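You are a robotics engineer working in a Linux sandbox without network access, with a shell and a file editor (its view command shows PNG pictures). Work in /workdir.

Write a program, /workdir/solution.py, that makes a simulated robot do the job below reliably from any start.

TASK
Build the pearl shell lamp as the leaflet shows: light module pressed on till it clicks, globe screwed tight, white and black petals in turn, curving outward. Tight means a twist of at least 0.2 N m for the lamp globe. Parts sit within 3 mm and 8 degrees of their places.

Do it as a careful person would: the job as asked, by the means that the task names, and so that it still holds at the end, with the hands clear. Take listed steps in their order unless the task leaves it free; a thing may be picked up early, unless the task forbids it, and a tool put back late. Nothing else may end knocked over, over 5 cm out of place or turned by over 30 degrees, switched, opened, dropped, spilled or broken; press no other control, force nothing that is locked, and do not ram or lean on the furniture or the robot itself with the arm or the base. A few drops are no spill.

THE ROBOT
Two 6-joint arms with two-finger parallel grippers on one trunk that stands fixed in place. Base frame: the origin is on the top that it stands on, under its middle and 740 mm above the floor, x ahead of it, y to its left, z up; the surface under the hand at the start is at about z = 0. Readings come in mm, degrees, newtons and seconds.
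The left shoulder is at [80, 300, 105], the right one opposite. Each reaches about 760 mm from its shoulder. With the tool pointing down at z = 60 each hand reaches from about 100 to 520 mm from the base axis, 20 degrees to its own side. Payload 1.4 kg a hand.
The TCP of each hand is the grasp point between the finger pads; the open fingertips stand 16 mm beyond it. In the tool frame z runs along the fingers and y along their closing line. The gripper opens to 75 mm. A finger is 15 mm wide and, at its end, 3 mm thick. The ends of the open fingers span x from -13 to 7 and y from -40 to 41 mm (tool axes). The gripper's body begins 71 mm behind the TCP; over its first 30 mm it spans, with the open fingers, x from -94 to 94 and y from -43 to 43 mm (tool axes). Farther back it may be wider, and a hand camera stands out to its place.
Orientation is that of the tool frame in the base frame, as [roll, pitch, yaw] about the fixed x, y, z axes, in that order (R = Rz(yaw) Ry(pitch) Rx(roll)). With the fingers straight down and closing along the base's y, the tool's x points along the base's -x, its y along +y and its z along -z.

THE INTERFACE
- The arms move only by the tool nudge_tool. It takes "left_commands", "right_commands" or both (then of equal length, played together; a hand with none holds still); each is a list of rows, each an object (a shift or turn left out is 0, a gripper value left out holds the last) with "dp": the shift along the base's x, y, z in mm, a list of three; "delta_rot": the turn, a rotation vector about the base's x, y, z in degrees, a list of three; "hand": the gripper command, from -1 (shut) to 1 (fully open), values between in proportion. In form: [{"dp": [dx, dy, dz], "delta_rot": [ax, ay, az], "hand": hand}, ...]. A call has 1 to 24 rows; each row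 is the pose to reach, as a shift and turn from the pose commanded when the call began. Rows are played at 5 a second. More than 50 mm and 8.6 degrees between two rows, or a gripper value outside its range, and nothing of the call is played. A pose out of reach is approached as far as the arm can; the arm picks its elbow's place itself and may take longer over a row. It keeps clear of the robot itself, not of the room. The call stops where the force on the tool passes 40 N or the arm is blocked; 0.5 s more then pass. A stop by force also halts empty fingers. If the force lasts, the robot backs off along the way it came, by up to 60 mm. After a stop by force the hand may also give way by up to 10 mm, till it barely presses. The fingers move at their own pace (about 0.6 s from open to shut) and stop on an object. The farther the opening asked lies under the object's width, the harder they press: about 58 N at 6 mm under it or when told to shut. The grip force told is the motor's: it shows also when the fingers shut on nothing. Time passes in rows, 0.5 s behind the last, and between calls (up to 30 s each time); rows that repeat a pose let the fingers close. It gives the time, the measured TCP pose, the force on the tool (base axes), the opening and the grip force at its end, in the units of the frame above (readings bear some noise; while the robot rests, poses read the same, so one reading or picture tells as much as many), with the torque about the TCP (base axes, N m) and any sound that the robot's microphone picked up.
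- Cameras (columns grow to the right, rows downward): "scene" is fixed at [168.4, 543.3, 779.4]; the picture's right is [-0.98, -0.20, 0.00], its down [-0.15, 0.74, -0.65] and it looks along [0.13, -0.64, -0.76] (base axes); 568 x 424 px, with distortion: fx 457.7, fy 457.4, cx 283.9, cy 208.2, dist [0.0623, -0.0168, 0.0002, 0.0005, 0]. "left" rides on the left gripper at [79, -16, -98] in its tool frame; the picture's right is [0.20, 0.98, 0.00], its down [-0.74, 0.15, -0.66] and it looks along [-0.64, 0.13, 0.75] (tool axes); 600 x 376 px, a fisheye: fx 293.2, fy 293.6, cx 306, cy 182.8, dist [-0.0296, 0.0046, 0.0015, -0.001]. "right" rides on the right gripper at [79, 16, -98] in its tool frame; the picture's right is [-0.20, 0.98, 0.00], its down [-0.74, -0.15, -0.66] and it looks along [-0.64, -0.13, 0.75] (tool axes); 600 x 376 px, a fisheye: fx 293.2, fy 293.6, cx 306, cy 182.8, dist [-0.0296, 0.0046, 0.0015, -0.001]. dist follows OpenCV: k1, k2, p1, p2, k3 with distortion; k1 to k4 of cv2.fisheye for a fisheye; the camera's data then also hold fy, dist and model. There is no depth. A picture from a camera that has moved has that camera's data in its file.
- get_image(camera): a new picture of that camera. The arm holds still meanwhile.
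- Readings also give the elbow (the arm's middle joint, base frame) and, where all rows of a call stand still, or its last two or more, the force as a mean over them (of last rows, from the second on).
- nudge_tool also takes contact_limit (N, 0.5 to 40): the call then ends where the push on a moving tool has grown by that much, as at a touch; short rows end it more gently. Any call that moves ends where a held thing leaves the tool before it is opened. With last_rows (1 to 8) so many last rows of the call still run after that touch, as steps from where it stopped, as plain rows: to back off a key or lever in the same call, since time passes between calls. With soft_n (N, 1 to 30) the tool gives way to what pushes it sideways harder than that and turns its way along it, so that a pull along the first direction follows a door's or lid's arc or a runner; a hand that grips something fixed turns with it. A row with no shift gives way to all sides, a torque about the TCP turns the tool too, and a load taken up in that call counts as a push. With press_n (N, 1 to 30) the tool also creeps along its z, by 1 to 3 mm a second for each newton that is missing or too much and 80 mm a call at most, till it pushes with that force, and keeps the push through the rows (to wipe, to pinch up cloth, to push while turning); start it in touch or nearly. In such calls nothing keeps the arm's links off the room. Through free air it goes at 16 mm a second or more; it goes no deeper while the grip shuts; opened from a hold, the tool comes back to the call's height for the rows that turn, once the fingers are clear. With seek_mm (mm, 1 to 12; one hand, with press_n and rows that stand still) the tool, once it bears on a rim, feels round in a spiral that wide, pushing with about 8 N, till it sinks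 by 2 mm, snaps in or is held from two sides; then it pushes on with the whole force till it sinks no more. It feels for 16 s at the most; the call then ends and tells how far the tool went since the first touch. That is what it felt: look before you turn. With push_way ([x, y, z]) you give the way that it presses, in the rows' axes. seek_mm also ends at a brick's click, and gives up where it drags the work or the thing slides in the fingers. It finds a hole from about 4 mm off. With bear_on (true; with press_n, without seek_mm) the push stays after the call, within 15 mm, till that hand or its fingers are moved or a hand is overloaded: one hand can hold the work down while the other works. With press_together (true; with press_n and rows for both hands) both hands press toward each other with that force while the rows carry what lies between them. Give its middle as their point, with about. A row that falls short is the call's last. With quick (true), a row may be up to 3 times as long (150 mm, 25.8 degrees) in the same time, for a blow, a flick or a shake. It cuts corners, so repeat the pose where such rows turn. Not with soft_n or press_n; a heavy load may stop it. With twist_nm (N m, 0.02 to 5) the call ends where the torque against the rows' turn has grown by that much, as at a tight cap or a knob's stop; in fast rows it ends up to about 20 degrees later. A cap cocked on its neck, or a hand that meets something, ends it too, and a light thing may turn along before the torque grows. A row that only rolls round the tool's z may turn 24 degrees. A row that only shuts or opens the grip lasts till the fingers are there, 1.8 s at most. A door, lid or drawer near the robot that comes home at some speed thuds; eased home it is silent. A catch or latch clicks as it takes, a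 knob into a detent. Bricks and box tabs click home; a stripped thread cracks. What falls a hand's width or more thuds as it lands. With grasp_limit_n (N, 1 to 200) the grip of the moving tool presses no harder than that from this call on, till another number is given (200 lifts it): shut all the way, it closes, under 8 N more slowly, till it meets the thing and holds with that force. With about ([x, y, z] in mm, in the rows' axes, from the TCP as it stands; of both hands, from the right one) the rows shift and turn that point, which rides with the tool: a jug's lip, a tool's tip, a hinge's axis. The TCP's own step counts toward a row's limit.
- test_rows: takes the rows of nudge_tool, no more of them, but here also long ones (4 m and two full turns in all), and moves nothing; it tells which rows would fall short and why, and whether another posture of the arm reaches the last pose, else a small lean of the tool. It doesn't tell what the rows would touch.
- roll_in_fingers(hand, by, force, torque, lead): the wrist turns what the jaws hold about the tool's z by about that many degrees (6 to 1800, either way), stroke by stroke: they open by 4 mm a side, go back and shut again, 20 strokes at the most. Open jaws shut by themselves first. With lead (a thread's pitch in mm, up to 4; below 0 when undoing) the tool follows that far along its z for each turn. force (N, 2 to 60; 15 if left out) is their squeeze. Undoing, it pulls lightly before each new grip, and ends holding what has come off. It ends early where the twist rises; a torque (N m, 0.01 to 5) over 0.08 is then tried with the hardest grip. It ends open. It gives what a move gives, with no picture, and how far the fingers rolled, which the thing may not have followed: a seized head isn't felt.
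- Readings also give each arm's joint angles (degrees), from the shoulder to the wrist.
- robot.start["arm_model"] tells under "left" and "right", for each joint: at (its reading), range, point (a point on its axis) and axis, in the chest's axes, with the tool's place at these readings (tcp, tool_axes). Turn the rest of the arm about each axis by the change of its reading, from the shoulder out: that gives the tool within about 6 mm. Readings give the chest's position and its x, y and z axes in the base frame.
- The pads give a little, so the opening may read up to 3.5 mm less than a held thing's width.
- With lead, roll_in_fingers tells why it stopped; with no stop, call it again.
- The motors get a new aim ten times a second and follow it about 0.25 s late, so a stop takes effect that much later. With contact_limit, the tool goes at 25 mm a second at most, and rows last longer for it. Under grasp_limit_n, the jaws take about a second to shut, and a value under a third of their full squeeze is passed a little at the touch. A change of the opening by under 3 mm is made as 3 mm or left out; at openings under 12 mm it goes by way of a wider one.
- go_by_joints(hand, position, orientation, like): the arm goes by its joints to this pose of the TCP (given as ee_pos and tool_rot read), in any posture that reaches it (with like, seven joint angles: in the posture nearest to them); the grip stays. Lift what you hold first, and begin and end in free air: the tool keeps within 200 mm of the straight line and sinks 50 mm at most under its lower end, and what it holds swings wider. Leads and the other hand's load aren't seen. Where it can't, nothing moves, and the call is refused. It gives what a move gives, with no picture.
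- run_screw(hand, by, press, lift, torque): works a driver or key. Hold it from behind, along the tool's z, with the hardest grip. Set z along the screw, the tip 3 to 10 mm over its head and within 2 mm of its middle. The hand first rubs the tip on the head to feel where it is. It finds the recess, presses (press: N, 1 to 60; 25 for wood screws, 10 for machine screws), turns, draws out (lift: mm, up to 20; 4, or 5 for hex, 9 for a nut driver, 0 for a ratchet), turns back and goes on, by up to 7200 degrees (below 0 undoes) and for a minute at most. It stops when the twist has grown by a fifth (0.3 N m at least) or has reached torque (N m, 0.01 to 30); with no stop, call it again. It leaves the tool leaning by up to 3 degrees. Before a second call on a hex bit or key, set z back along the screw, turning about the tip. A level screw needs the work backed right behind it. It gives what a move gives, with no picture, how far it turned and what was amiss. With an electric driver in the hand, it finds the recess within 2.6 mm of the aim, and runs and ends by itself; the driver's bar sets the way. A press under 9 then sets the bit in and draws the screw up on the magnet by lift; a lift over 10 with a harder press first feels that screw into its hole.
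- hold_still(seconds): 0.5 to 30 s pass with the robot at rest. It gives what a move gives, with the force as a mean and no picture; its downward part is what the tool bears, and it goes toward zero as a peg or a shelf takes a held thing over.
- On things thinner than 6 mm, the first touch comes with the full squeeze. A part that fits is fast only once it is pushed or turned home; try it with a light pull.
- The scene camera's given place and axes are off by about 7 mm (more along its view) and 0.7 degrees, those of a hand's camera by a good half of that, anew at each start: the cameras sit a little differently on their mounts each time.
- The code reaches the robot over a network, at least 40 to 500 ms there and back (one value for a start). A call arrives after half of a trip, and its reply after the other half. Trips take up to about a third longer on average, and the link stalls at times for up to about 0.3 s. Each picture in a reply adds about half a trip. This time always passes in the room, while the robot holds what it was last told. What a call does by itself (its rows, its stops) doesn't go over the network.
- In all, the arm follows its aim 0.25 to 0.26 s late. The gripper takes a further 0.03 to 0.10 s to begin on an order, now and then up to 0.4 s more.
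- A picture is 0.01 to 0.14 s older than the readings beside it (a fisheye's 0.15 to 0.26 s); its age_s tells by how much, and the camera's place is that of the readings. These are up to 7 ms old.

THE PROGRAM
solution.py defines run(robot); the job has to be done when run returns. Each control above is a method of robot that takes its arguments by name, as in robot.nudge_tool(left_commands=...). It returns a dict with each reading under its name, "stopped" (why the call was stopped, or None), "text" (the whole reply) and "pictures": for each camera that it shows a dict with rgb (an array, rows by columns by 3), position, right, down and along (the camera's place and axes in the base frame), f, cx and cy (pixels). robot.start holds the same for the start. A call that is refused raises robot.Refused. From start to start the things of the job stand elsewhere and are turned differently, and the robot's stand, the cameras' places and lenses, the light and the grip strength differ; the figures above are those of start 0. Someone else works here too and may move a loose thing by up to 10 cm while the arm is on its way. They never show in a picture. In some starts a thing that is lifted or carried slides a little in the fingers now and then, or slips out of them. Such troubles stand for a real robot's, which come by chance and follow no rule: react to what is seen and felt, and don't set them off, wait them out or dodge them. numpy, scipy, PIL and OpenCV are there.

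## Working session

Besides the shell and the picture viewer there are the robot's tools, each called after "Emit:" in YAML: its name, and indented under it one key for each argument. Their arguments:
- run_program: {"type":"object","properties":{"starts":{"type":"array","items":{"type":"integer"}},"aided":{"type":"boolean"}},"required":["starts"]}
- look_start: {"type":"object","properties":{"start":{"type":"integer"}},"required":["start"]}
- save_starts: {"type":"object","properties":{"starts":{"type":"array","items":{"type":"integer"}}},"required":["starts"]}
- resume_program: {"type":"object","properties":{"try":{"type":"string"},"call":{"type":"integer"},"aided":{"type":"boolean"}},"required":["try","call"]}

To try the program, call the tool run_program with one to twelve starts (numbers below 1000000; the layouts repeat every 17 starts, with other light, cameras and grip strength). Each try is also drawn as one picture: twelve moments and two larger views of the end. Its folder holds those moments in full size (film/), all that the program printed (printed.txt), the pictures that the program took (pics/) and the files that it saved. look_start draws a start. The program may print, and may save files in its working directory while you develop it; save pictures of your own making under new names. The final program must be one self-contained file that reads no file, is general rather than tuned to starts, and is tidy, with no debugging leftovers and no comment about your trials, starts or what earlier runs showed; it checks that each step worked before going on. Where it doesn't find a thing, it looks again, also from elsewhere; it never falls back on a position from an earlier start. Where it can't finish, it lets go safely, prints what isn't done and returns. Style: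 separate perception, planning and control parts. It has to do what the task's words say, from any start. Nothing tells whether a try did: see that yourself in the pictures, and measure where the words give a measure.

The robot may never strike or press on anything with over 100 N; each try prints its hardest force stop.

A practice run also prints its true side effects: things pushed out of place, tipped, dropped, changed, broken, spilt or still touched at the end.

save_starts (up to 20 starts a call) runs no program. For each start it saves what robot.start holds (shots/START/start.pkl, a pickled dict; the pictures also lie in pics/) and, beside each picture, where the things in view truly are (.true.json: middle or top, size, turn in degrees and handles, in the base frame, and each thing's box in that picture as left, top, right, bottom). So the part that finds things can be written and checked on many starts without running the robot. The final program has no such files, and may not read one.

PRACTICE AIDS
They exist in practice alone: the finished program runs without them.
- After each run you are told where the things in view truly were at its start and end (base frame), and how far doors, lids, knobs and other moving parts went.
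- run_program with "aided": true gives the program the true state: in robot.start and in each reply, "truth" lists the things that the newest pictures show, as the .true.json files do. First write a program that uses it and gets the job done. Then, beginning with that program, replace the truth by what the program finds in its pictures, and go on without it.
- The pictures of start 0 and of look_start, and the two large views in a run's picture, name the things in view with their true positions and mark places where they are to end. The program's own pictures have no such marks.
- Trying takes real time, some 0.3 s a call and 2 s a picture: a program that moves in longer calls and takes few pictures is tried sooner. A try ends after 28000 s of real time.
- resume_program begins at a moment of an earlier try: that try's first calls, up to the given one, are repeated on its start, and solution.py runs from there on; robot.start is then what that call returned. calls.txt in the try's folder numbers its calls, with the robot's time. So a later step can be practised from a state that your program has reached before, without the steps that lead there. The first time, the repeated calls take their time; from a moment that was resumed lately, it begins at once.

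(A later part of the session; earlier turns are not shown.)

```bash
cd /workdir; cat src/10_geometry.py src/25_world.py
```

```text
"""Builds the pearl shell lamp: battery, light module, globe, white petals, black petals.

Lengths are in mm and angles in degrees. A pose is a 4 x 4 matrix in the base frame.
The file has five parts: geometry, perception, planning, control and the job itself.
"""
import heapq
import itertools
import re
from collections import Counter
from contextlib import suppress
from dataclasses import dataclass, field
from functools import cached_property, lru_cache, partial

import cv2
import numpy as np
from numpy.linalg import inv, norm
from scipy.linalg import block_diag
from scipy.optimize import least_squares, linear_sum_assignment
from scipy.spatial import cKDTree
from scipy.spatial.distance import cdist
from scipy.spatial.transform import Rotation

# ======================================================================================
# GEOMETRY: poses, the arms' kinematics and the shapes of the things
# ======================================================================================

UP = np.array([0.0, 0.0, 1.0])
SIDES = {"left": 1.0, "right": -1.0}


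def shift(x=0.0, y=0.0, z=0.0):
    """A translation; like turn, it takes arrays and then gives a stack of poses."""
    x, y, z = np.broadcast_arrays(x, y, z)
    pose = np.tile(np.eye(4), x.shape + (1, 1))
    pose[..., :3, 3] = np.stack([x, y, z], -1)
    return pose


def turn(axis, degrees):
    angle = np.radians(degrees)
    i, j = {"x": (1, 2), "y": (2, 0), "z": (0, 1)}[axis]
    pose = np.tile(np.eye(4), np.shape(angle) + (1, 1))
    pose[..., i, i] = pose[..., j, j] = np.cos(angle)
    pose[..., j, i] = np.sin(angle)
    pose[..., i, j] = -np.sin(angle)
    return pose


def make_pose(position, rotation):
    pose = shift(*np.moveaxis(np.asarray(position, float), -1, 0))
    pose[..., :3, :3] = rotation
    return pose


def screw(step):
    """The motion of a six-vector (a shift and a rotation vector), or a stack of them."""
    step = np.asarray(step, float)
    half = Rotation.from_rotvec(step[..., 3:] / 2, degrees=True).as_matrix()
    return make_pose((half @ step[..., :3, None])[..., 0], half @ half)


def unscrew(pose):
    rotation = Rotation.from_matrix(pose[..., :3, :3]).as_rotvec(degrees=True)
    back = Rotation.from_rotvec(-rotation / 2, degrees=True).as_matrix()
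    return np.concatenate([(back @ pose[..., :3, 3:])[..., 0], rotation], -1)


def difference(goal, start):
    """The shift and the turn, both along the base's axes, that take start to goal."""
    rotation = goal[..., :3, :3] @ np.swapaxes(start[..., :3, :3], -1, -2)
    return np.concatenate([goal[..., :3, 3] - start[..., :3, 3],
                           Rotation.from_matrix(rotation).as_rotvec(degrees=True)], -1)


def stepped(pose, step):
    """The reverse of difference."""
    return make_pose(pose[:3, 3] + step[..., :3], screw(step)[..., :3, :3] @ pose[:3, :3])


def apply(pose, points):
    return np.asarray(points, float) @ np.swapaxes(pose[..., :3, :3], -1, -2) + (
        pose[..., None, :3, 3] if pose.ndim > 2 else pose[:3, 3])


def unit(vectors):
    return vectors / np.maximum(norm(vectors, axis=-1, keepdims=True), 1e-9)


def heading(vector):
    return np.degrees(np.arctan2(vector[..., 1], vector[..., 0]))


def angle_between(a, b):
    return np.degrees(np.arccos(np.clip(np.sum(unit(a) * unit(b), -1), -1, 1)))


def wrapped(degrees, period=360.0):
    return (degrees + period / 2) % period - period / 2


JOINT_MIN = np.array([-148.0, -88, 2, -88, 2, -118])
JOINT_MAX = np.array([173.0, 118, 175, 88, 178, 118])
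WRIST_TO_TOOL = shift(166.3, 0, -44) @ turn("y", 90)


def link_poses(side, joints):
    """The frames of the shoulder, the elbow, the forearm's end, the wrist and the tool."""
    q = np.moveaxis(np.asarray(joints, float), -1, 0)
    shoulder = shift(60, 300 * side, 105) @ turn("z", -side * q[0]) @ shift(20) @ turn("y", q[1])
    elbow = shoulder @ shift(z=264) @ turn("y", q[2] - 90)
    forearm = elbow @ shift(245, 0, 60) @ turn("y", q[3])
    wrist = forearm @ shift(74) @ turn("z", side * (q[4] - 90))
    return shoulder, elbow, forearm, wrist, wrist @ turn("x", -side * q[5]) @ WRIST_TO_TOOL


def inverse_kinematics(side, tool):
    """The joint angles for tool poses; NaN where the arm is too short."""
    wrist = tool @ inv(WRIST_TO_TOOL)
    centre = wrist[..., :3, 3] - [60, 300 * side, 105]
    azimuth = heading(centre)
    local = turn("z", -azimuth) @ wrist
    swing = np.degrees(np.arcsin(np.clip(local[..., 1, 0], -1, 1)))
    pitch = (np.degrees(np.arctan2(-local[..., 2, 0], local[..., 0, 0])) + 90) % 360 - 90
    rest = turn("z", -swing) @ turn("y", -pitch) @ local
    roll = np.degrees(np.arctan2(rest[..., 2, 1], rest[..., 1, 1]))
    out = np.hypot(centre[..., 0], centre[..., 1]) - 20 - 74 * np.cos(np.radians(pitch))
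    up = centre[..., 2] + 74 * np.sin(np.radians(pitch))
    upper, lower = 264.0, np.hypot(245, 60)
    cosine = (out ** 2 + up ** 2 - upper ** 2 - lower ** 2) / (2 * upper * lower)
    bend = np.arccos(np.where(abs(cosine) <= 1, cosine, np.nan))
    lean = np.degrees(np.arctan2(out, up) - np.arctan2(lower * np.sin(bend), upper + lower * cosine))
    elbow = np.degrees(bend + np.arctan2(60, 245))
    return np.stack([-side * azimuth, lean, elbow, pitch - lean - elbow + 90, 90 + side * swing, -side * roll], -1)


def joint_margin(joints):
    """How far the joint that is nearest to its limit is from it."""
    return np.nan_to_num(np.minimum(joints - JOINT_MIN, JOINT_MAX - joints).min(-1), nan=-99.0)




# ---- the things on the table ----

WANTED = {"base": 1, "rack": 2, "globe": 1, "battery": 1, "module": 1, "white petal": 3, "black petal": 3}
BLOBS = {  # material, the height at which it shows, and the least and the most area there
    "rack": (WOOD, 15, 2500, 25000), "globe": (CREAM, 29, 1300, 12000), "battery": (BLUE, 22, 350, 5000),
    "module": (WHITE, 24, 300, 2500), "white petal": (PEARL, 10, 600, 9000), "black petal": (TEAL, 10, 500, 9000)}
PETAL_RESTS = [  # hollow side up, hollow side down, and leaning on something with the tip or the tab
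    shift(z=14) @ turn("x", 109), shift(z=2.5) @ turn("x", 74) @ turn("z", 180),
    shift(z=2.5) @ turn("x", 90), shift(z=22) @ turn("x", 119), shift(z=2.5) @ turn("x", 62) @ turn("z", 180)]


def is_petal(kind):
    return kind.endswith("petal")


def in_work_area(points):
    x, y = points[..., 0], points[..., 1]
    return (x > 0) & (x < 640) & (abs(y) < 700)


@dataclass(eq=False)
class Thing:
    kind: str
    pose: np.ndarray
    sightings: list = field(default_factory=list)
    seat: np.ndarray = None  # once it is part of the lamp, its pose in the frame of the lamp's base

    def __post_init__(self):
        self.rest = self.pose

    @property
    def shape(self):
        return SHAPES[self.kind]

    @property
    def middle(self):
        return apply(self.pose, self.shape.middle)

    @property
    def evidence(self):
        """How strongly the pictures speak for this thing; one in which it is missing speaks against it."""
        return sum(s.seen * (s.match - 0.5) * 2 for s in self.sightings)

    def doubt(self, sideways, heading_spread, height=0.0, tilt=0.0, pivot=None):
        """The covariance of the pose of this thing, given in level axes about its middle."""
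        turns = heading_spread if self.kind not in ("battery", "module") else 0.1
        spreads = [sideways, sideways, max(height, 0.1), max(tilt, 0.1), max(tilt, 0.1), turns]
        return covariance(spreads, inv(self.pose) @ shift(*(self.middle if pivot is None else pivot)))

    def resting(self):
        """The pose in which the thing would rest, and the inverse covariance of its own about that.

        A petal may lean on something at any angle, but mostly touches the table somewhere.
        """
        if not is_petal(self.kind):
            return self.rest, inv(self.doubt(100, 60, 0.2, 0.1))
        points = apply(self.pose, self.shape.points)
        lowest = points[points[:, 2].argmin()]
        if lowest[2] > 6:
            return self.rest, inv(self.doubt(100, 60, 8, 15))
        return shift(z=-lowest[2]) @ self.pose, inv(self.doubt(100, 60, 0.7, 8, lowest))

    def settle(self):
        """Moves the pose to where the sightings agree best."""
        sightings = [s for s in self.sightings if s.good]
        places = [s.arm.tool(s.joints) @ s.arm.mount @ s.pose for s in sightings]
        for width in (1e3, 8, 4, 4) if sightings else ():
            rest, information = self.resting()
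            slope = information @ unscrew(inv(self.pose) @ rest)
            for sighting, error in zip(sightings, unscrew(inv(places) @ self.pose)):
                miss = sighting.offset - sighting.weights @ error
                weighted = sighting.weights.T / (1 + miss @ miss / width ** 2)
                information, slope = information + weighted @ sighting.weights, slope + weighted @ miss
            self.pose = self.pose @ screw(np.linalg.solve(information, slope))


@dataclass(eq=False)
class Load:
    """A part in a hand: the fingers' gap on it, its pose in the tool's frame, and that pose's covariance."""

    kind: str
    width: float
    pose: np.ndarray
    doubt: np.ndarray = field(default_factory=lambda: np.zeros((6, 6)))

    def fills(self, gap):
        return self.width - 3 < gap < self.width + 5

    def slack(self, size):
        """The covariance of a slide and a swing between the pads."""
        return covariance(size * np.array([1, 0.2, 1, 0.4, 1.5, 0.4]), inv(self.pose) @ shift(z=8))

    def best_fit(self, view, camera, search, others, wobble):
        """The part as a picture from this pose in the tool's frame shows it, even if it has swung or slid."""
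        fits = []
        for swing, drop in ((0, 0), (10, 0), (-10, 0), (0, 6), (22, 0), (-22, 0), (38, 0), (-38, 0)):
            guess = inv(camera) @ shift(z=8 + drop) @ turn("y", swing) @ shift(z=-8) @ self.pose
            fits.append(sight(view, SHAPES[self.kind], guess, search, others, wobble))
            if fits[0].quality > 0.7:
                break
        return max(fits, key=lambda fit: fit.quality + (0.35 if fit.good else 0.1) * (fit is fits[0]))

    def take_in(self, fit, camera, blur):
        miss = fit.offset - fit.weights @ unscrew(inv(camera @ fit.pose) @ self.pose)
        for size in (0.2, 1.5, 8):
            doubt = self.doubt + self.slack(size)
            spread = inv(fit.weights @ (doubt + blur) @ fit.weights.T + np.eye(6))
            if miss @ spread @ miss < 20:
                break
        gain = doubt @ fit.weights.T @ spread
        self.pose, self.doubt = self.pose @ screw(gain @ miss), doubt - gain @ fit.weights @ doubt

    def refine(self, view, camera, others=(), wobble=(0.3, 0.1)):
        """Corrects the pose by a picture taken from this pose in the tool's frame; tells whether the part was seen."""
        search = self.doubt + self.slack(1.5) + covariance(np.repeat(wobble, 3), inv(self.pose) @ camera)
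        fit = self.best_fit(view, camera, search, others, wobble)
        if fit.good:
            self.take_in(fit, camera, 0)
        return fit.good

    def follow(self, view, camera, others):
        """The same for a picture from the other hand, which tells little of the part's distance."""
        fit = self.best_fit(view, camera, self.doubt + self.slack(0.7), others, (0.2, 0.05))
        seen = fit.seen * fit.match > 0.15
        if seen:
            depth = 0.3 * np.r_[(inv(self.pose) @ camera)[:3, 3], 0, 0, 0]
            self.take_in(fit, camera, np.outer(depth, depth))
        return seen

    def swing_like(self, other):
        """Takes on another estimate's turn about the pads."""
        pads = np.array([0, 0, 8.0])
        self.pose = shift(*pads) @ make_pose(0, other.pose[:3, :3]) @ shift(*-apply(inv(self.pose), pads))


class Fingers:
    """The ends of both fingers, as one shape in the tool's frame."""

    def __init__(self, gap):
        self.shapes = finger_shapes(gap)
        self.points, self.middle = self.shapes[0].points[4:], np.zeros(3)

    def outline(self, eye):
        points, *rest = map(np.concatenate, zip(*(shape.outline(eye) for shape in self.shapes)))
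        return [values[points[:, 2] > -36] for values in (points, *rest)]


def slot_of(seat):
    return round(heading(seat[:2, 3]) / 60) % 6


def levelled(pose):
    return shift(*pose[:2, 3]) @ turn("z", heading(pose[:, 0]))


def nearest_turn(pose, like):
    """Of the six poses in which the base looks the same, the one nearest to another."""
    return pose @ turn("z", 60 * round(wrapped(heading(like[:, 0]) - heading(pose[:, 0])) / 60))


def hexagon_pose(view):
    """The base's pose from its ring of slots in one picture, or None."""
    marks = view.on_plane(view.slots, BASE_TOP)
    marks = marks[in_work_area(marks)]
    ring = apply(turn("z", np.arange(6) * 60.0), [[SLOT_RING, 0, BASE_TOP]])[:, 0]
    best, fewest = None, 2
    for one, other in itertools.permutations(marks, 2):
        if abs(norm(other - one) - SLOT_RING) < 12:
            pose = shift(*(one + other) / 2) @ turn("z", heading(other - one) - 120) @ shift(*-(ring[0] + ring[1]) / 2)
            misses = norm(apply(pose, ring)[:, None] - marks, axis=2).min(1)
            count = np.sum(np.maximum(1 - (misses / 20) ** 2, 0))
            if count > fewest + 0.3:
                best, fewest = pose, count - 0.3
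    return best


def blob_guesses(view, kind, chances):
    """For each patch of a thing's colour in a picture, the poses in which the thing might lie there."""
    material, height, least, most = BLOBS[kind]
    chance = chances[..., material] + {PEARL: chances[..., WHITE], WHITE: chances[..., BRASS]}.get(material, 0)
    mask = ((cv2.blur(chance, (3, 3)) > 0.5) & (view.free > 0)).astype(np.uint8)
    count, labels, boxes, _ = cv2.connectedComponentsWithStats(cv2.morphologyEx(mask, cv2.MORPH_OPEN, np.ones((3, 3))))
    eye = view.pose[:3, 3]
    for label in np.flatnonzero((boxes[:, 4] > 60) & (boxes[:, 4] < 40000) & (np.arange(count) > 0)):
        points = view.on_plane(view.camera.grid[labels == label], height)
        areas = norm(points - eye, axis=1) ** 3 / (eye[2] - height) / view.camera.focal.prod()
        centre = np.average(points, 0, areas)
        if not (least < areas.sum() < most and in_work_area(centre)) or norm(centre - eye) > 3 * eye[2]:
            continue
        if material == WHITE and chances[labels == label][:, WHITE].mean() < 0.3:
            continue
        along = np.linalg.eigh(np.cov(points[:, :2].T, aweights=areas))[1][:, 1]
        frame = shift(*centre[:2]) @ turn("z", heading(along))
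        low, high = np.percentile(apply(inv(frame), points)[:, 0], [0.5, 99.5])
        if kind == "rack":
            poses = [frame @ shift(x) for x in (low + 110, high - 110)]
        elif kind == "globe":
            poses = [frame @ turn("z", a) @ shift(-44, 0, 29) @ turn("y", 90) for a in range(0, 360, 30)]
        elif is_petal(kind):
            poses = [frame @ turn("z", a) @ shift(0, 56) @ rest for a in (90, -90) for rest in PETAL_RESTS]
        else:
            poses = [frame]
        yield areas.sum() / norm(centre - eye), centre, poses


class World:
    """The arms' calibration and the things that have been found."""

    def __init__(self, start):
        self.arms = {side: ArmModel(side, start) for side in SIDES}
        self.things = []
        self.loads = dict.fromkeys(SIDES)
        self.mounts = []
        self.mishaps = {side: np.zeros((0, 6)) for side in SIDES}  # the postures in which steps have failed
        self.barred = {side: np.zeros((0, 6)) for side in SIDES}  # and those that an arm could not pass

    def all(self, kind):
        return [thing for thing in self.things if thing.kind == kind]

    def loose(self, kind):
        return [thing for thing in self.all(kind) if thing.seat is None]

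    @property
    def base(self):
        return self.all("base")[0]

    @property
    def fitted(self):
        return [thing for thing in self.things if thing.seat is not None]

    @property
    def open_slots(self):
        taken = [slot_of(thing.seat) for thing in self.fitted if is_petal(thing.kind)]
        return [slot for slot in range(6) if slot not in taken]

    def move_lamp(self, pose):
        self.base.pose = levelled(pose)
        for thing in self.fitted:
            thing.pose = self.base.pose @ thing.seat

    def sight_lamp(self, view):
        """The lamp's pose by one picture, or None. It bears the arm's errors there, and so holds for moves nearby."""
        for slack in (3, 8):
            sighting = self.sight(view, self.base, self.base.doubt(slack, slack / 2, 2.0, 1.0))
            if sighting.marks >= 2 or sighting.match * sighting.seen > 0.2 and sighting.match > 0.65:
                return view.pose @ sighting.pose
        return None

    def find_lamp(self, view):
        """Follows the lamp to where a picture shows it; tells whether it does."""
        before, pose = self.base.pose, hexagon_pose(view)
        if pose is not None:
            self.move_lamp(nearest_turn(pose, before))
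        pose = self.sight_lamp(view)
        self.move_lamp(before if pose is None else pose)
        return pose is not None

    def sight_fitted(self, view, thing):
        """The pose of a fitted part in the frame of its seat, or None if the picture doesn't show it."""
        lamp = self.sight_lamp(view)
        if lamp is None:
            return None
        kept, thing.pose = thing.pose, lamp @ thing.seat
        sighting = self.sight(view, thing, thing.doubt(1.5, 2, 3, 2.5))
        seat, thing.pose = thing.pose, kept
        return inv(seat) @ view.pose @ sighting.pose if sighting.good else None

    @property
    def free_ahead(self):
        """Up to where the table is free of the leaflet: at least as far as the parts lie."""
        return max([LEAFLET_FOOT] + [apply(t.pose, t.shape.points)[:, 0].max() + 15 for t in self.things])

    def missing(self):
        kinds = [thing.kind for thing in [*self.things, *self.loads.values()] if thing]
        return [kind for kind, count in WANTED.items() if kinds.count(kind) < count]

    def sight(self, view, thing, doubt, **options):
        """Fits a thing in a picture, minding what stands before it."""
        camera = inv(view.pose)
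        middle = apply(camera, thing.middle)
        load = self.loads[view.arm.side]
        others = [(SHAPES[load.kind], inv(view.arm.mount) @ load.pose)] if load else []
        for other in self.things:
            place = apply(camera, other.middle)
            apart = np.radians(angle_between(place, middle))
            if other is not thing and apart < other.shape.radius / norm(place) + thing.shape.radius / norm(middle):
                others.append((other.shape, camera @ other.pose))
        return sight(view, thing.shape, camera @ thing.pose, doubt, others, **options)

    def locate(self, thing, views, slack, wobble=(0.4, 0.12), most=99):
        """Fits a thing in the nearest pictures that show it, and sets its pose from them."""
        ranked = []
        for view in views:
            pose = view.pose
            shown = view.shows(apply(inv(pose) @ thing.pose, thing.shape.points[::3])).mean()
            if shown > 0.3 and norm(thing.middle - pose[:3, 3]) < min(700, 3.5 * pose[2, 3]):
                ranked.append((norm(thing.middle - pose[:3, 3]) / shown, len(ranked), view))
        tilt = 1.5 * slack if is_petal(thing.kind) else 0.2 * slack
        doubt = thing.doubt(slack, 1.5 * slack if thing.kind != "rack" else 0.6 * slack, 0.5 * slack, tilt)
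        thing.sightings = [self.sight(view, thing, doubt, wobble=wobble) for *_, view in sorted(ranked)[:most]]
        thing.settle()

    def find_mount(self, views):
        """Finds where a camera sits from the outline of the fingers before it."""
        arm = views[0].arm
        for spreads in ([4, 0.5], [1.5, 0.4]):
            doubt = covariance(np.repeat(spreads, 3), arm.mount)
            found = [sight(view, Fingers(view.gap), inv(arm.mount), doubt, wobble=(0.3, 0.05)) for view in views]
            self.mounts = [s for s in self.mounts if s.arm is not arm] + [s for s in found if s.good]
            self.calibrate()

    def calibrate(self):
        """Adjusts both arms' models and the things' poses together, so that all sightings agree."""
        things = [thing for thing in self.things if any(s.good for s in thing.sightings)]
        arms, size = list(self.arms.values()), len(ArmModel.SPREAD)
        pairs = [(k, s) for k, thing in enumerate(things) for s in thing.sightings if s.good]
        owners, sightings = zip(*pairs + [(-1, s) for s in self.mounts]) if pairs or self.mounts else ((), ())
        if not sightings:
            return
        owners, joints = np.array(owners), np.array([s.joints for s in sightings])
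        undo, weights = inv([s.pose for s in sightings]), np.array([s.weights for s in sightings])
        offsets, first = np.array([s.offset for s in sightings]), np.array([s.arm is arms[0] for s in sightings])
        starts = np.array([thing.pose for thing in things] + [np.eye(4)])
        rests, holds = zip(*[thing.resting() for thing in things], (np.eye(4), np.eye(6)))
        rests, holds = inv(rests), np.linalg.cholesky(holds).swapaxes(1, 2)

        def misfit(values):
            poses = starts @ screw(values[2 * size:].reshape(-1, 6))
            relative = np.zeros((len(sightings), 4, 4))
            for arm, own, chosen in zip(arms, values[:2 * size].reshape(2, size), (first, ~first)):
                arm.values = own
                in_tool = inv(arm.tool(joints[chosen])) @ poses[owners[chosen]]
                in_tool[owners[chosen] < 0] = np.eye(4)
                relative[chosen] = inv(arm.mount) @ in_tool
            misses = (weights @ unscrew(undo @ relative)[..., None])[..., 0] - offsets
            misses /= (1 + np.sum(misses ** 2, 1, keepdims=True) / 16) ** 0.35
            priors = [(arm.values - arm.EXPECTED) / arm.SPREAD for arm in arms]
            return np.concatenate([misses.ravel(), (holds @ unscrew(rests @ poses)[..., None]).ravel(), *priors])

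        values = np.concatenate([arm.values for arm in arms] + [np.zeros(6 * len(starts))])
        values = least_squares(misfit, values, x_scale="jac", ftol=1e-3, max_nfev=15).x
        misfit(values)
        for thing, step in zip(things, values[2 * size:].reshape(-1, 6)):
            thing.pose = thing.pose @ screw(step)

    def find_base(self, views):
        """Finds the base by its slots, even while the arms are not yet calibrated."""
        found = []
        for view in views:
            pose = hexagon_pose(view)
            if pose is not None:
                guess = Thing("base", pose)
                fit = sight(view, guess.shape, inv(view.pose) @ pose, guess.doubt(8, 4, 15, 4))
                if fit.marks >= 3 and fit.match > 0.5:
                    found.append((fit.marks + fit.match, view.pose @ fit.pose, view))
        if found:
            best = max(found, key=lambda find: find[0])[1]
            base = Thing("base", levelled(best))
            self.things.append(base)
            for _, pose, view in found:
                expected = inv(view.pose) @ nearest_turn(pose, best)
                base.sightings.append(sight(view, base.shape, expected, base.doubt(2, 1, 2, 1)))

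    def find(self, kinds, views, wobble=(0.4, 0.12)):
        """Looks for the missing things of these kinds; a find has to fit in the pictures that show its place."""
        patches = {kind: [] for kind in kinds}
        for view in views:
            chances = beliefs(view.colours(view.rgb))
            for kind in kinds:
                patches[kind] += [(*guess, view) for guess in blob_guesses(view, kind, chances)]
        for kind in kinds:
            found = []
            for _, centre, poses, view in sorted(patches[kind], key=lambda patch: -patch[0]):
                sure = self.all(kind) + [thing for thing in found if thing.evidence > 1.5]
                if not any(self.covers(thing, centre) for thing in sure):
                    found += self.best_guess(kind, poses, view, views, wobble)
            for thing in sorted(found, key=lambda thing: -thing.evidence):
                if kind in self.missing() and not any(self.same(thing, other) for other in self.things):
                    self.things.append(thing)

    @staticmethod
    def covers(thing, point):
        along = apply(inv(thing.pose), point)
        return abs(along[0]) < 110 and abs(along[1]) < 25 if thing.kind == "rack" else (
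            norm((point - thing.middle)[:2]) < 22)

    @staticmethod
    def same(thing, other):
        return norm(thing.middle - other.middle) < 18 or thing.kind == other.kind == "rack" and (
            World.covers(thing, other.middle))

    def best_guess(self, kind, poses, view, views, wobble):
        guesses = [Thing(kind, pose) for pose in poses]
        guesses.sort(key=lambda guess: -likeness(view, guess))
        for guess in guesses[:4]:
            self.locate(guess, [view], 6, wobble)
        guesses = [guess for guess in guesses[:4] if guess.evidence > 0]
        for guess in guesses:
            for slack in (6, 3):
                self.locate(guess, views, slack, wobble, most=4)
        return sorted((guess for guess in guesses if guess.evidence > 0.4), key=lambda guess: -guess.evidence)[:1]


def likeness(view, thing):
    """How well the colours in a picture suit a thing in its present pose, each material counting alike."""
    pose, shape = inv(view.pose) @ thing.pose, thing.shape
    faces = shape.facing(inv(pose)[:3, 3]) & (shape.materials != TABLE)
    materials = shape.materials[faces]
    colours = view.colours(sample(view.rgb, view.camera.project(apply(pose, shape.centres[faces]))[None])[0])
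    chances = beliefs(colours, materials)[np.arange(len(materials)), materials]
    return sum(chances[materials == material].mean() for material in set(materials))
```

```bash
cd /workdir; cat src/30_room.py src/35_routes.py
```

```text
# ======================================================================================
# PLANNING: free space, paths, grasps and the way of each part to the lamp
# ======================================================================================

OPEN = 75.0
PARKED = np.array([-45.0, -30, 97, 70, 90, 0])
JOINT_WEIGHTS = np.array([1.5, 1.3, 1.0, 0.9, 0.9, 0.7])
FAR = 30.0  # clearances beyond this are not told apart
LEAFLET_FOOT, LEAFLET_LEAN = 470.0, 0.73  # the leaflet stands behind the parts and leans back

# Bodies are lists of balls: x, y, z, radius.
ARM_BALLS = [
    np.array([(0, 0, z, 38) for z in (60, 110, 160, 210)] + [(0, 0, 264, 48)]),
    np.array([(x, 0, 60, 38) for x in (20, 70, 120, 170, 210)]),
    np.array([(0, 0, 0, 44), (37, 0, 0, 40)]),
    np.array([(0, 0, 0, 40)])]
PALM_BALLS = np.array([(x, y, -82, 22) for x in (-76, -45, -14) for y in (-27, 0, 27)]
                      + [(-44, 0, z, 33) for z in (-110, -135)] + [(25, 0, -106, 18), (52, 0, -104, 20)])
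BODY_BALLS = np.array(  # the arms' mounts and the mast, with the margin that the robot keeps from them
    [(57, (300 + y) * side, 35, 48) for side in (1, -1) for y in (-68, -34, 0, 34, 68)]
    + [(68, 300, 100, 63), (68, -300, 100, 63), (-2, 0, 42, 60)]
    + [(-4, 0, z, 50) for z in range(70, 700, 35)], float)


@lru_cache(maxsize=64)
def hand_balls(side, gap):
    balls = []
    for z in (14.5, 10, 5, 0, -6, -13, -21, -30, -41, -54):
        back, front, *edges = (np.interp(z, FINGER_SECTIONS[:, 0], column) for column in FINGER_SECTIONS.T[1:])
        size = (edges[2] - edges[1]) / 2
        for x in np.linspace(back + size * 0.6, front - size * 0.8, int((front - back) / (2 * size + 1)) + 2):
            inner, outer = (np.interp(x, (back, front), pair) for pair in (edges[:2], edges[:1:-1]))
            radius = max((outer - inner) / 2, 0.7 * size)
            balls += [(x, way * (gap / 2 + inner + radius), z, radius) for way in (1, -1)]
    return np.r_[balls, PALM_BALLS, [(*ArmModel.MOUNT * [1, SIDES[side], 1], 16)]]


@lru_cache(maxsize=None)
def part_balls(kind):
    points = thinned(SHAPES[kind].skin, 12.0)
    return np.c_[points, np.full(len(points), 3.0)]


def placed(pose, balls):
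    points = apply(pose, balls[:, :3])
    return np.concatenate([points, np.broadcast_to(balls[:, 3:], points.shape[:-1] + (1,))], -1)


def gap_between(balls, others):
    """The least gap between each of several bodies and one other body."""
    flat = balls.reshape(-1, 4)
    gaps = (cdist(flat[:, :3], others[:, :3]) - others[:, 3]).min(1) - flat[:, 3]
    return gaps.reshape(balls.shape[:-1]).min(-1)


@dataclass
class Posture:
    """An arm's joints, the gap of its fingers, and the balls of what it holds, in the tool's frame."""

    joints: np.ndarray
    gap: float = OPEN
    load: np.ndarray = field(default_factory=lambda: np.zeros((0, 4)))


def arm_balls(arm, posture):
    """The balls of the upper arm, of the rest of the arm, and of the hand with its load."""
    *links, tool = arm.links(posture.joints)
    upper, *lower = (placed(link, balls) for link, balls in zip(links, ARM_BALLS))
    return upper, np.concatenate(lower, -2), placed(tool, np.r_[hand_balls(arm.side, round(posture.gap)), posture.load])


class Room:
    """The free space of one arm among the things and beside the other arm."""

    def __init__(self, world, side, things, other=None):
        self.world, self.side, self.arm = world, side, world.arms[side]
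        self.cloud = cKDTree(np.concatenate([[0 * UP]] + [apply(thing.pose, thing.shape.skin) for thing in things]))
        self.height = self.cloud.maxes[2]
        self.bodies = np.concatenate([BODY_BALLS, *arm_balls(world.arms[other_side(side)], other or Posture(PARKED))])
        self.wall = world.free_ahead

    def clearance(self, joints, gap, load=None):
        """How far the arm keeps from everything, for each row of joint angles."""
        posture = Posture(joints, gap) if load is None else Posture(joints, gap, load)
        upper, lower, hand = arm_balls(self.arm, posture)
        balls = np.concatenate([lower, hand], 1)
        x, _, z, radius = np.moveaxis(balls, -1, 0)
        gaps = np.minimum(z - radius + 3 * (radius < 3), FAR)
        gaps = np.minimum(gaps, np.where(z - radius < 290, (self.wall - x + LEAFLET_LEAN * z) * 0.8 - radius, FAR))
        for chosen, size in ((radius < 8, 8), (radius >= 8, 45)):
            chosen &= z - radius < self.height + FAR
            near = self.cloud.query(balls[chosen][:, :3], distance_upper_bound=FAR + size)[0]
            gaps[chosen] = np.minimum(gaps[chosen], near - radius[chosen])
        near = (cdist(self.bodies[:, :3], balls[:, [0, 5, 7, 8, -1], :3].reshape(-1, 3)).min(1) < 330)
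        gaps = np.minimum(gaps.min(1), gap_between(balls, self.bodies[near]) if near.any() else FAR)
        own = norm(hand[:, :, None, :3] - upper[:, None, :, :3], axis=-1) - hand[:, :, None, 3] - upper[:, None, :, 3]
        barred = cdist(joints, self.world.barred[self.side]).min(1, initial=FAR)
        return np.min([gaps, own.min((1, 2)), barred], 0)

    def wariness(self, joints):
        """A cost for each row of joint angles that grows with the steps that have failed near it."""
        return 2 * np.nan_to_num(np.exp(-(cdist(joints, self.world.mishaps[self.side]) / 15) ** 2)).sum(1)

    def costs(self, stations, least=2.0):
        """The cost of each candidate that has to pass all stations, each of tool poses and a gap."""
        joints = [self.arm.joints_for(tools) for tools, _ in stations]
        margin = np.min([joint_margin(q) for q in joints], 0)
        stretch = np.nan_to_num(np.min([q[:, 2] for q in joints], 0))
        room = np.where((margin > 3) & (stretch > 26), FAR, -np.inf)
        for q, (_, gaps) in zip(joints, stations):
            gaps = np.broadcast_to(gaps, room.shape)
            for gap in np.unique(gaps):
                chosen = (gaps == gap) & (room > least)
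                if chosen.any():
                    room[chosen] = np.minimum(room[chosen], self.clearance(q[chosen], gap))
        cost = 8 / np.maximum(margin, 1) + 6 / np.maximum(room - least + 1, 1) + np.maximum(50 - stretch, 0) / 15
        return np.where(room > least, cost + np.max([self.wariness(q) for q in joints], 0), np.inf)

    def path(self, start, goal, gap, load=None):
        """Joint angles to pass on the way from start to goal, or None."""
        ends = np.array([start, goal])
        tools = self.arm.tool(ends)
        nodes = [ends, self.arm.joints_for(tools @ shift(z=-50))]
        nodes += [self.arm.joints_for(shift(z=rise) @ tools) for rise in (40, 90, 160)]
        for posture in ([-25, 95, 70, 90], [-10, 70, 75, 90], [-50, 110, 60, 90]):
            nodes.append(np.c_[ends[:, 0], [posture] * 2, ends[:, 5]])
        random = np.random.default_rng(0)
        for extra in (0, 40, 150):
            nodes.append(start + random.random((extra, 1)) * (goal - start) + random.normal(0, 25, (extra, 6)))
            points = np.concatenate(nodes)
            points = np.r_[ends, points[2:][joint_margin(points[2:]) > 3]]
            room = self.clearance(points, gap, load)
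            usable = (room > 8) | (np.arange(len(points)) < 2)
            way = self.shortest_way(points[usable], room[usable], gap, load)
            if way is not None:
                return way
        return None

    def shortest_way(self, points, room, gap, load):
        queue, reached = [(0.0, 0.0, 0, [])], set()
        lengths = cdist(points * JOINT_WEIGHTS, points * JOINT_WEIGHTS) + 5
        for _ in range(600):
            if not queue:
                break
            _, length, node, way = heapq.heappop(queue)
            if node in reached or way and not self.passable(points[[way[-1], node]], room[[way[-1], node]], gap, load):
                continue
            if node == 1:
                return points[way[1:] + [1]]
            reached.add(node)
            for onward in set(range(len(points))) - reached:
                total = length + lengths[node, onward]
                heapq.heappush(queue, (total + lengths[onward, 1] * (onward != 1), total, onward, way + [node]))
        return None

    def passable(self, ends, room, gap, load):
        """Whether a straight move of the joints keeps well clear; less is asked close to tight ends."""
        travel = 7 * norm((ends[1] - ends[0]) * JOINT_WEIGHTS)
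        share = np.linspace(0, 1, int(travel / 20) + 3)[1:-1]
        needed = np.minimum(room[0] - 1 + share * travel / 25, room[1] - 1 + (1 - share) * travel / 25)
        joints = ends[0] + share[:, None] * (ends[1] - ends[0])
        return all((self.clearance(joints[k::3], gap, load) > np.minimum(needed[k::3], 20)).all()
                   for k in (1, 0, 2) if len(share) > k)


def other_side(side):
    return "right" if side == "left" else "left"


# ---- grasps and routes ----

APPROACH = 65.0  # how far before a grasp the hand stops to look
HOVER = 14.0  # how far above its seat's mouth a part is held for the last look
STANDOFF = 22.0  # the same for a petal, at which the other hand looks
PAD = shift(1, 0, -8)  # from the middle of the pads to the tool
PINCH_SLOPE = 25.0
PETAL_HOLDS = [  # where a petal can be taken edge to edge, its width there, and how much that is disliked
    (shift(z=7), 15.0, 0), (shift(0, 0.4, 25) @ turn("x", -3), 28.0, 3), (shift(0, 8, 62) @ turn("x", -21), 41.5, 4)]
ROUND_PARTS = {  # the width, the opening to take it with, and the heights at which the pads may hold it
    "battery": (27.0, 46, (33.0, 9.0)), "module": (35.5, 54, (15.0, 7.0)), "globe": (56.5, OPEN, (47.0, 31.0))}
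FINGERTIP = shift(0, 0, -16)
MODULE_TOP, GLOBE_HOLD = 87.0, 93.0  # the heights on the lamp at which the module is pressed and the globe is turned
GLOBE_LOOSE, GLOBE_TIGHT = 53.0, 44.0  # the height of the globe's foot before and after it is screwed down
STROKE_STEP, STROKE_MOST = 6.0, 144.0
LAY_COST = 12.0
SEATS = {  # the height of each round part's foot where it begins to enter and where it is let go, and its lean
    "battery": (SOCKET_TOP, BASE_TOP, 12.0), "module": (80.0, SOCKET_TOP, -10.0), "globe": (86.0, 58.0, -6.0)}


@dataclass(eq=False)
class Grasp:
    """The tool's pose in a part's frame, the fingers' gap before and after, and how much it is disliked.

    Where the squeeze turns the part square with the pads, squared is the tool's pose after that.
    """

    tool: np.ndarray
    opening: float
    width: float
    cost: float = 0.0
    squared: np.ndarray = None


@dataclass(eq=False)
class Step:
    """One action with a part: pick, pass (to the other hand), lay (down) or fit (into the lamp)."""

    action: str
    side: str
    grasp: Grasp
    pose: np.ndarray
    cost: float
    seat: np.ndarray = None

    @property
    def tool(self):
        return self.pose @ self.grasp.tool


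@lru_cache(maxsize=None)
def round_grasps(kind):
    """Grasps across the diameter, from the top (tilt 0) round to the bottom."""
    width, opening, heights = ROUND_PARTS[kind]
    return [Grasp(shift(z=height) @ turn("x", 180) @ turn("y", tilt) @ PAD, opening, width,
                  min(abs(wrapped(tilt, 180 if kind != "globe" else 90)), 45) / 30)
            for height in heights for tilt in range(-180, 180, 15)]


@lru_cache(maxsize=None)
def edge_grasps():
    """Grasps across a petal's tab, or else its blade, from either face, leaning along it and, if need be, askew."""
    grasps = []
    for (place, width, worse), face, flip, lean, (depth, low), (roll, askew), (room, tight) in itertools.product(
            PETAL_HOLDS, (1, -1), (0, 180), range(-45, 61, 15), ((6.5, 0), (4, 0.4), (2.2, 1.5), (1.2, 3)),
            ((0, 0), (12, 0), (-12, 0), (0, 20), (0, -20), (24, 0), (-24, 0)), ((19, 0), (10, 0.7))):
        if worse and (askew or abs(roll) > 12) or not worse and depth < 2:
            continue
        square = turn("z", -90 * face) @ turn("y", 90) @ turn("z", 180) @ turn("y", lean) @ turn("z", flip)
        square = square @ shift(z=depth - 16)
        cost = worse + abs(lean) / 60 + low + (roll / 12) ** 2 + abs(askew) / 10 + tight + flip / 300
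        grasps.append(Grasp(place @ turn("z", roll) @ turn("y", askew) @ square, width + room, width, cost,
                            place @ square))
    return grasps


@lru_cache(maxsize=None)
def pinch_grasps():
    """Grasps on both faces of a petal's blade, from its tip and swung to either side."""
    along = shift(0, 12.4, 72) @ turn("x", 180 - PINCH_SLOPE)
    return [Grasp(along @ turn("y", swing) @ turn("z", flip) @ PAD, 36, 3.8, (swing / 40) ** 2)
            for swing in range(-75, 76, 15) for flip in (0, 180)]


def part_turns(kind):
    """The turns about its own axis that leave a part looking the same."""
    return turn("z", np.zeros(1) if is_petal(kind) else np.arange(0.0, 360, 15))


def slot_pose(base, slot):
    """The pose of a petal in a slot, its hollow side outward."""
    return base @ turn("z", 60.0 * slot - 90) @ shift(0, SLOT_RING, BASE_TOP - TAB_DEPTH)


@dataclass
class Entry:
    """How a part finds its seat: it leans, and lands short of the mouth on its lowest edge.

    It then goes one way along x till it sinks in, is set upright and is lowered to its full depth.
    """

    lean: np.ndarray
    landing: np.ndarray
    way: float
    depth: float

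    def pose(self, mouth, place, share=1.0):
        return mouth @ shift(*place) @ screw(np.r_[0, 0, 0, share * self.lean])


def entry_for(kind, grasp):
    """The way leads away from the wrist. A peg leans into it, a cap leans back."""
    way = -1.0 if apply(grasp.tool, inv(WRIST_TO_TOOL)[:3, 3])[0] > 0 else 1.0
    if is_petal(kind):
        return Entry(np.array([20, 15 * way, 0]), np.array([-3.0 * way, 0.7, 0]), way, TAB_DEPTH)
    mouth, rest, lean = SEATS[kind]
    return Entry(np.array([0, lean * way, 0]), np.array([-2.5 * way, 0, 0]), way, mouth - rest)


def best_steps(action, side, grasps, poses, costs, seat=None):
    """For each grasp, the step with its cheapest pose; costs has a row for each pose."""
    return [Step(action, side, grasp, poses[column.argmin()], column.min() + grasp.cost, seat)
            for grasp, column in zip(grasps, costs.reshape(len(poses), -1).T) if column.min() < np.inf]


def tools_for(poses, grasps):
    return (poses[:, None] @ np.array([grasp.tool for grasp in grasps])).reshape(-1, 4, 4)


def pick_steps(room, kind, pose, grasps=None, action="pick"):
    """The ways in which one hand can take a part that lies at this pose, or lay it there."""
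    if grasps is None:
        grasps = edge_grasps() if is_petal(kind) else round_grasps(kind)
    poses = pose @ part_turns(kind)
    tools, openings = tools_for(poses, grasps), np.tile([grasp.opening for grasp in grasps], len(poses))
    costs = np.full(len(tools), np.inf)
    down = (tools[:, 2, 2] < -0.3) & (abs(tools[:, 2, 1]) < 0.6)
    costs[down] = room.costs([(station[down], openings[down]) for station in (
        tools, tools @ shift(z=-12), tools @ shift(z=-30), tools @ shift(z=-APPROACH), shift(z=45) @ tools)])
< truncated lines 311-388 >
...h the other hand can fit the part best."""
        options = []
        for fit in self.fits[other_side(side)][:12]:
            for spin in turn("z", np.zeros(1) if is_petal(self.kind) else np.array([90.0, 270.0])):
                taking = Grasp(spin @ fit.grasp.tool, fit.grasp.opening, fit.grasp.width)
                gap = hands_apart(side, grasp, taking)
                if gap > 5:
                    options.append((fit.cost + 2 + 10 / gap, len(options), taking))
        best = None
        for cost, _, taking in sorted(options)[:6]:
            if best is None or cost < best.cost - 2:
                pose, strain = self.meeting(side, grasp, taking)
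                if pose is not None and (best is None or cost + strain < best.cost):
                    best = Step("pass", other_side(side), taking, pose, cost + strain)
        return [best] if best else []

    def meeting(self, side, grasp, taking):
        """A pose of the part in the air at which both hands can hold it, and how strained that is."""
        random, count = np.random.default_rng(0), 2500
        sign, other = SIDES[side], other_side(side)
        tools = (turn("z", -sign * random.uniform(0, 130, count)) @ turn("y", random.uniform(85, 180, count))
                 @ turn("z", random.uniform(0, 360, count)))
        poses = tools @ inv(grasp.tool)
        poses[:, :3, 3] = random.uniform([200, -130, 120], [400, 130, 280], (count, 3))
        stations = {hand: [poses @ hold.tool @ shift(z=-back) for back in (0, APPROACH + 10)]
                    for hand, hold in ((side, grasp), (other, taking))}
        joints = {hand: [self.world.arms[hand].joints_for(tools) for tools in stations[hand]] for hand in stations}
        margin = np.min([joint_margin(q) for hand in joints for q in joints[hand]], 0)
        gaze = sum(np.maximum((stations[hand][0] @ self.world.arms[hand].mount)[:, 2, :3] @ [0, -0.45, 1] + 0.7, 0)
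                   for hand in stations)
        wary = sum(self.rooms[hand].wariness(joints[hand][0]) for hand in joints)
        hope = 12 / np.maximum(margin, 0.1) + gaze + wary + poses[:, 2, 3] / 300
        for index in np.argsort(hope)[:25]:
            if margin[index] < 6:
                continue
            bodies, clear = [], True
            for hand, hold in ((side, grasp), (other, taking)):
                ends = np.array([q[index] for q in joints[hand]])
                load = placed(inv(hold.tool), part_balls(self.kind))
                clear = clear and self.rooms[hand].clearance(ends, hold.opening, load).min() > 25
                bodies.append(arm_balls(self.world.arms[hand], Posture(ends[0], hold.opening)))
            if clear and all(gap_between(np.concatenate(one[:2]), np.concatenate(two)) > 15
                             for one, two in (bodies, bodies[::-1])):
                return poses[index], hope[index]
        return None, np.inf

    def lay_steps(self, side, grasp, like):
        """The free places at which to lay a part so that it can be taken on from there."""
        options = []
        for lay in itertools.islice(lay_places(self.rooms[side], self.kind, grasp, like), 40):
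            things = self.world.things + [Thing(self.kind, lay.pose)]
            onward = self.from_table(lay.pose, {hand: Room(self.world, hand, things) for hand in SIDES}, False)
            if onward is not None:
                options.append(Step("lay", side, grasp, lay.pose, 8 + lay.cost + onward.cost))
            if len(options) >= 4:
                break
        return options


def resting_poses(kind):
    """The poses, about the origin, in which a part rests steadily on the table."""
    if is_petal(kind):
        return [shift(0, 50) @ rest for rest in PETAL_RESTS[:2]]
    shape = SHAPES[kind]
    lying = shift(-shape.middle[2], 0, shape.points[:, 0].max()) @ turn("y", 90)
    return [np.eye(4), lying] + [shift(z=2 * shape.middle[2]) @ turn("x", 180)] * (kind != "globe")


def lay_places(room, kind, grasp, like=None):
    """Steps that lay a held part on a free place, the middle of the table first, and if told, as it lay before."""
    random, count, shape = np.random.default_rng(1), 400, SHAPES[kind]
    rests = resting_poses(kind)
    if like is not None:
        axis = 1 if is_petal(kind) else 2
        rests = [min(rests, key=lambda rest: abs(rest[2, axis] - like[2, axis]))]
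    places = random.uniform([130, -330, 0], [430, 330, 0], (count, 3))
    poses = shift(*places.T) @ turn("z", random.uniform(0, 360, count)) @ np.array(rests)[np.arange(count) % len(rests)]
    space = room.cloud.query(apply(poses, shape.points[::3]).reshape(-1, 3))[0].reshape(count, -1).min(1)
    space = np.minimum(space, gap_between(placed(poses, part_balls(kind)), BODY_BALLS))
    for index in np.argsort(abs(places[:, 1]) + abs(places[:, 0] - 250) / 2):
        if space[index] > 30:
            yield from pick_steps(room, kind, poses[index], [grasp], "lay")


def petal_matches(world, kind, slots, things):
    """Pairs the loose petals of one colour with slots; gives the total cost and the pairs, easiest petal first."""
    petals, rooms = world.loose(kind), [Room(world, side, things) for side in SIDES]
    picks = np.array([[least_cost(pick_steps(room, kind, petal.pose)) for room in rooms] for petal in petals])
    fits = np.array([[least_cost(fit_steps(room, kind, slot_pose(world.base.pose, slot))) for room in rooms]
                     for slot in slots])
    costs = (picks[:, None, :, None] + fits[None, :, None, :] + LAY_COST * np.eye(2)).min((2, 3))
    pairs = sorted(zip(*linear_sum_assignment(costs)), key=lambda pair: picks[pair[0]].min())
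    return sum(costs[pair] for pair in pairs), [(petals[petal], slots[slot]) for petal, slot in pairs]


def least_cost(steps):
    return min((step.cost for step in steps), default=40.0)


def white_slots(world):
    """The three alternate slots for the white petals that leave the easiest job."""
    def cost(first):
        whites = [Thing("white petal", slot_pose(world.base.pose, slot)) for slot in range(first, 6, 2)]
        return (petal_matches(world, "white petal", range(first, 6, 2), world.things)[0]
                + petal_matches(world, "black petal", range(1 - first, 6, 2), world.things + whites)[0])

    return list(range(min((0, 1), key=cost), 6, 2))


def top_tools(room, centre, tilts, gaps, back=APPROACH):
    """Tool poses all round a point on the lamp's axis, clockwise, for each tilt, and the cost of each."""
    tools = (centre @ turn("z", np.arange(0, -360, -STROKE_STEP)) @ turn("x", 180)
             @ turn("y", np.array(tilts, float)[:, None]))
    flat = tools.reshape(-1, 4, 4)
    return tools, room.costs([(flat @ gaps[0], gaps[1]), (flat @ shift(z=-back), gaps[1])]).reshape(len(tilts), -1)


def press_step(world, sides):
    """The hand and the tool pose with which the shut fingers best press on the module's top."""
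    options = []
    for side in sides:
        tilts = range(-40, 41, 10)
        tools, costs = top_tools(Room(world, side, world.things), world.base.pose @ shift(z=MODULE_TOP + 5), tilts,
                                 (FINGERTIP, 0))
        costs += np.abs(tilts)[:, None] / 10
        options.append((costs.min(), side, tools.reshape(-1, 4, 4)[costs.argmin()]))
    cost, side, tool = min(options, key=lambda option: option[0])
    return (side, shift(z=-5) @ tool @ FINGERTIP) if cost < np.inf else None


def screw_stroke(world):
    """The hand and the tool poses of the longest and most upright clockwise stroke round the globe."""
    options = []
    for side in SIDES:
        room, tilts = Room(world, side, world.things), range(-60, 61, 15)
        tools, costs = top_tools(room, world.base.pose @ shift(z=GLOBE_HOLD), tilts, (PAD, OPEN), 20)
        for tilt, ring, ring_costs in zip(tilts, tools @ PAD, costs):
            joints = room.arm.joints_for(ring)
            smooth = (ring_costs < 3.5) & (abs(joints - np.roll(joints, 1, 0)).max(1) < 4 * STROKE_STEP)
            for first in np.flatnonzero(smooth & (room.costs([(ring @ shift(z=-APPROACH), OPEN)]) < np.inf)):
                run = (first + np.arange(int(STROKE_MOST / STROKE_STEP) + 1)) % len(ring)
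                run = run[np.cumprod(smooth[run]) > 0]
                if len(run) > 3:
                    options.append((60 / len(run) + abs(tilt) / 10 + ring_costs[run].mean(), side, ring[run]))
    return min(options, key=lambda option: option[0])[1:] if options else None


def vantage(room, tool, posture, load=None):
    """The tool pose near this one from which the camera sees enough of the open slots."""
    world, arm = room.world, room.arm
    steps = np.array(list(itertools.product((0, -20, 20, -45, 45), (0, -25, 25), (0, 20, 45))), float)
    tools = shift(z=steps[:, 2]) @ tool @ shift(steps[:, 0], steps[:, 1])
    joints = arm.joints_for(tools)
    usable = np.flatnonzero(joint_margin(joints) > 3)
    if not len(usable):
        return tool
    room_left = np.minimum(*(room.clearance(q, posture.gap, posture.load)
                             for q in (joints[usable], (joints[usable] + joints[usable[0]]) / 2)))
    corners = np.concatenate([apply(slot_pose(world.base.pose, slot), oblong(-11, 11, -6, 6, TAB_DEPTH))
                              for slot in world.open_slots])
    held = [(finger, np.eye(4)) for finger in finger_shapes(posture.gap)]
    held += [(SHAPES[load.kind], load.pose)] if load else []

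    def worth(index):
        camera = tools[index] @ arm.mount
        seen = sample(arm.camera.field, arm.camera.project(apply(inv(camera), corners))[None])[0] == 255
        for shape, pose in [(s, tools[index] @ p) for s, p in held] + [(t.shape, t.pose) for t in world.fitted]:
            seen &= ~shape.hides((inv(pose) @ camera)[:3, 3], apply(inv(pose), corners))
        seen = seen.reshape(-1, 4).all(1) * (camera[2, 3] > 90)
        return np.interp(seen.sum(), (0, 2, 3, 4), (0, 2, 2.7, 3))

    usable = usable[room_left >= min(room_left[0], 10)]
    return tools[max(usable, key=lambda index: worth(index) - norm(steps[index]) / 45)]


def viewpoints(room, point, posture, count):
    """Joint angles, unlike each other, from which a hand's camera sees a point well."""
    random, tries = np.random.default_rng(2), 1500
    bearing = heading(point - [60, 300 * room.arm.sign, 0]) + random.uniform(-60, 60, tries)
    tools = (turn("z", bearing) @ turn("y", 180 - random.uniform(0, 70, tries))
             @ turn("z", random.uniform(-110, 110, tries)))
    distance = random.uniform(220, 380, tries)
    tools = shift(*point) @ tools @ shift(*(distance[:, None] * unit(np.array([0.5, 0, -1])) - [79, 0, -98]).T)
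    joints = room.arm.joints_for(tools)
    usable = np.flatnonzero(joint_margin(joints) > 6)
    joints = joints[usable[np.argsort((distance + 200 * tools[:, 2, 2])[usable])][:60]]
    if len(joints):
        joints = joints[room.clearance(joints, posture.gap, posture.load) > 25]
    chosen = list(joints[:1])
    while 0 < len(chosen) < min(count, len(joints)):
        chosen.append(joints[cdist(joints, chosen).min(1).argmax()])
    return chosen


def in_sight(eye, points, balls):
    """Which points no ball hides."""
    rays, offsets = points - eye, balls[:, :3] - eye
    along = unit(rays) @ offsets.T
    nearest = np.clip(along, 0, norm(rays, axis=1, keepdims=True))
    return (np.sum(offsets ** 2, 1) - 2 * nearest * along + nearest ** 2 > balls[:, 3] ** 2).all(1)


def watch_posts(room, kind, mouth, petal, holder):
    """Joint angles from which the free hand's camera sees a slot and the foot of a petal over it, with their worth.

    holder are the balls of the other arm in the postures that it will have, the first with the petal at this pose.
    """
    world, arm = room.world, room.arm
    random, tries, target = np.random.default_rng(3), 12000, mouth[:3, 3] + 15 * UP
    bearing = heading(target - [60, 300 * arm.sign, 0]) + random.uniform(-90, 90, tries)
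    tools = (turn("z", bearing) @ turn("y", 180 - random.uniform(-10, 85, tries))
             @ turn("z", random.uniform(-115, 115, tries)))
    rays = unit(random.uniform([-0.55, -0.6, 1], [-0.35, 0.6, 1], (tries, 3))) * random.uniform(170, 360, (tries, 1))
    tools = shift(*target) @ tools @ shift(*(-rays - arm.mount[:3, 3]).T)
    joints, eyes = arm.joints_for(tools), (tools @ arm.mount)[:, :3, 3]
    usable = np.flatnonzero((joint_margin(joints) > 6) & (abs(angle_between(eyes - target, UP) - 48) < 22))[:1500]
    usable = np.concatenate([
        chunk[(gap_between(np.concatenate(arm_balls(arm, Posture(joints[chunk], 0)), 1), np.concatenate(holder)) > 28)
              & (room.clearance(joints[chunk], 0) > 20)] for chunk in np.array_split(usable, len(usable) // 50 + 1)])
    rim = apply(petal, [(way * half, y, z) for z, half, y in PETAL_SECTIONS[:7] for way in (1, -1)])
    slots = apply(world.base.pose @ turn("z", 60.0 * np.array(world.open_slots)), [[SLOT_RING, 0, BASE_TOP]])[:, 0]
    points = np.r_[rim, apply(mouth, oblong(-9, 9, -4, 4, 0)), slots]
    tip = part_balls(kind)[part_balls(kind)[:, 2] > 68]
    things = np.concatenate([placed(t.pose, part_balls(t.kind)) for t in world.fitted] + [placed(petal, tip)])
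    blockers = np.r_[things + [0, 0, 0, 4], holder[0]]

    def worth(index):
        eye, tool = eyes[index], tools[index]
        seen = in_sight(eye, points, np.r_[blockers, placed(tool, hand_balls(arm.side, 0)[:-3])])
        seen &= sample(arm.camera.field, arm.camera.project(apply(inv(tool @ arm.mount), points))[None])[0] == 255
        behind = rim + (rim - eye) * (BASE_TOP - rim[:, 2:]) / (rim - eye)[:, 2:] - world.base.pose[:3, 3]
        clear = np.where((norm(behind[:, :2], axis=1) < 78) | (kind == "black petal"), 1, 0.5)
        slot = seen[14:18].all() + 0.15 * min(seen[18:].sum(), 3) + 0.1
        _, facing, along = unit(eye - target) @ petal[:3, :3]
        return (np.mean(seen[:14] * clear) * slot * (1 - along ** 2) * min(0.2 + 2 * abs(facing), 1)
                * 200 / norm(eye - target))

    worths = np.array([worth(index) for index in usable]) / (1 + room.wariness(joints[usable]))
    best = np.argsort(-worths)
    return joints[usable[best]], unit(eyes[usable[best]] - target), worths[best]


def watch_pair(world, step, hover, low):
    """Two posts far apart, the better one last, from which to watch a petal go from hover by way of low to its seat."""
    kind, arm = world.loads[step.side].kind, world.arms[step.side]
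    tools = np.array([low @ step.grasp.tool, hover @ step.grasp.tool, step.tool, step.tool @ shift(z=-50)])
    holder = np.concatenate(arm_balls(arm, Posture(arm.joints_for(tools), 20)), 1)
    room = Room(world, other_side(step.side), world.things)
    joints, ways, worths = watch_posts(room, kind, step.pose @ shift(z=TAB_DEPTH), low, holder)
    if not len(joints):
        return []
    return [joints[np.argmax(worths * np.sin(np.radians(np.minimum(angle_between(ways, ways[0]), 60))))], joints[0]]
```

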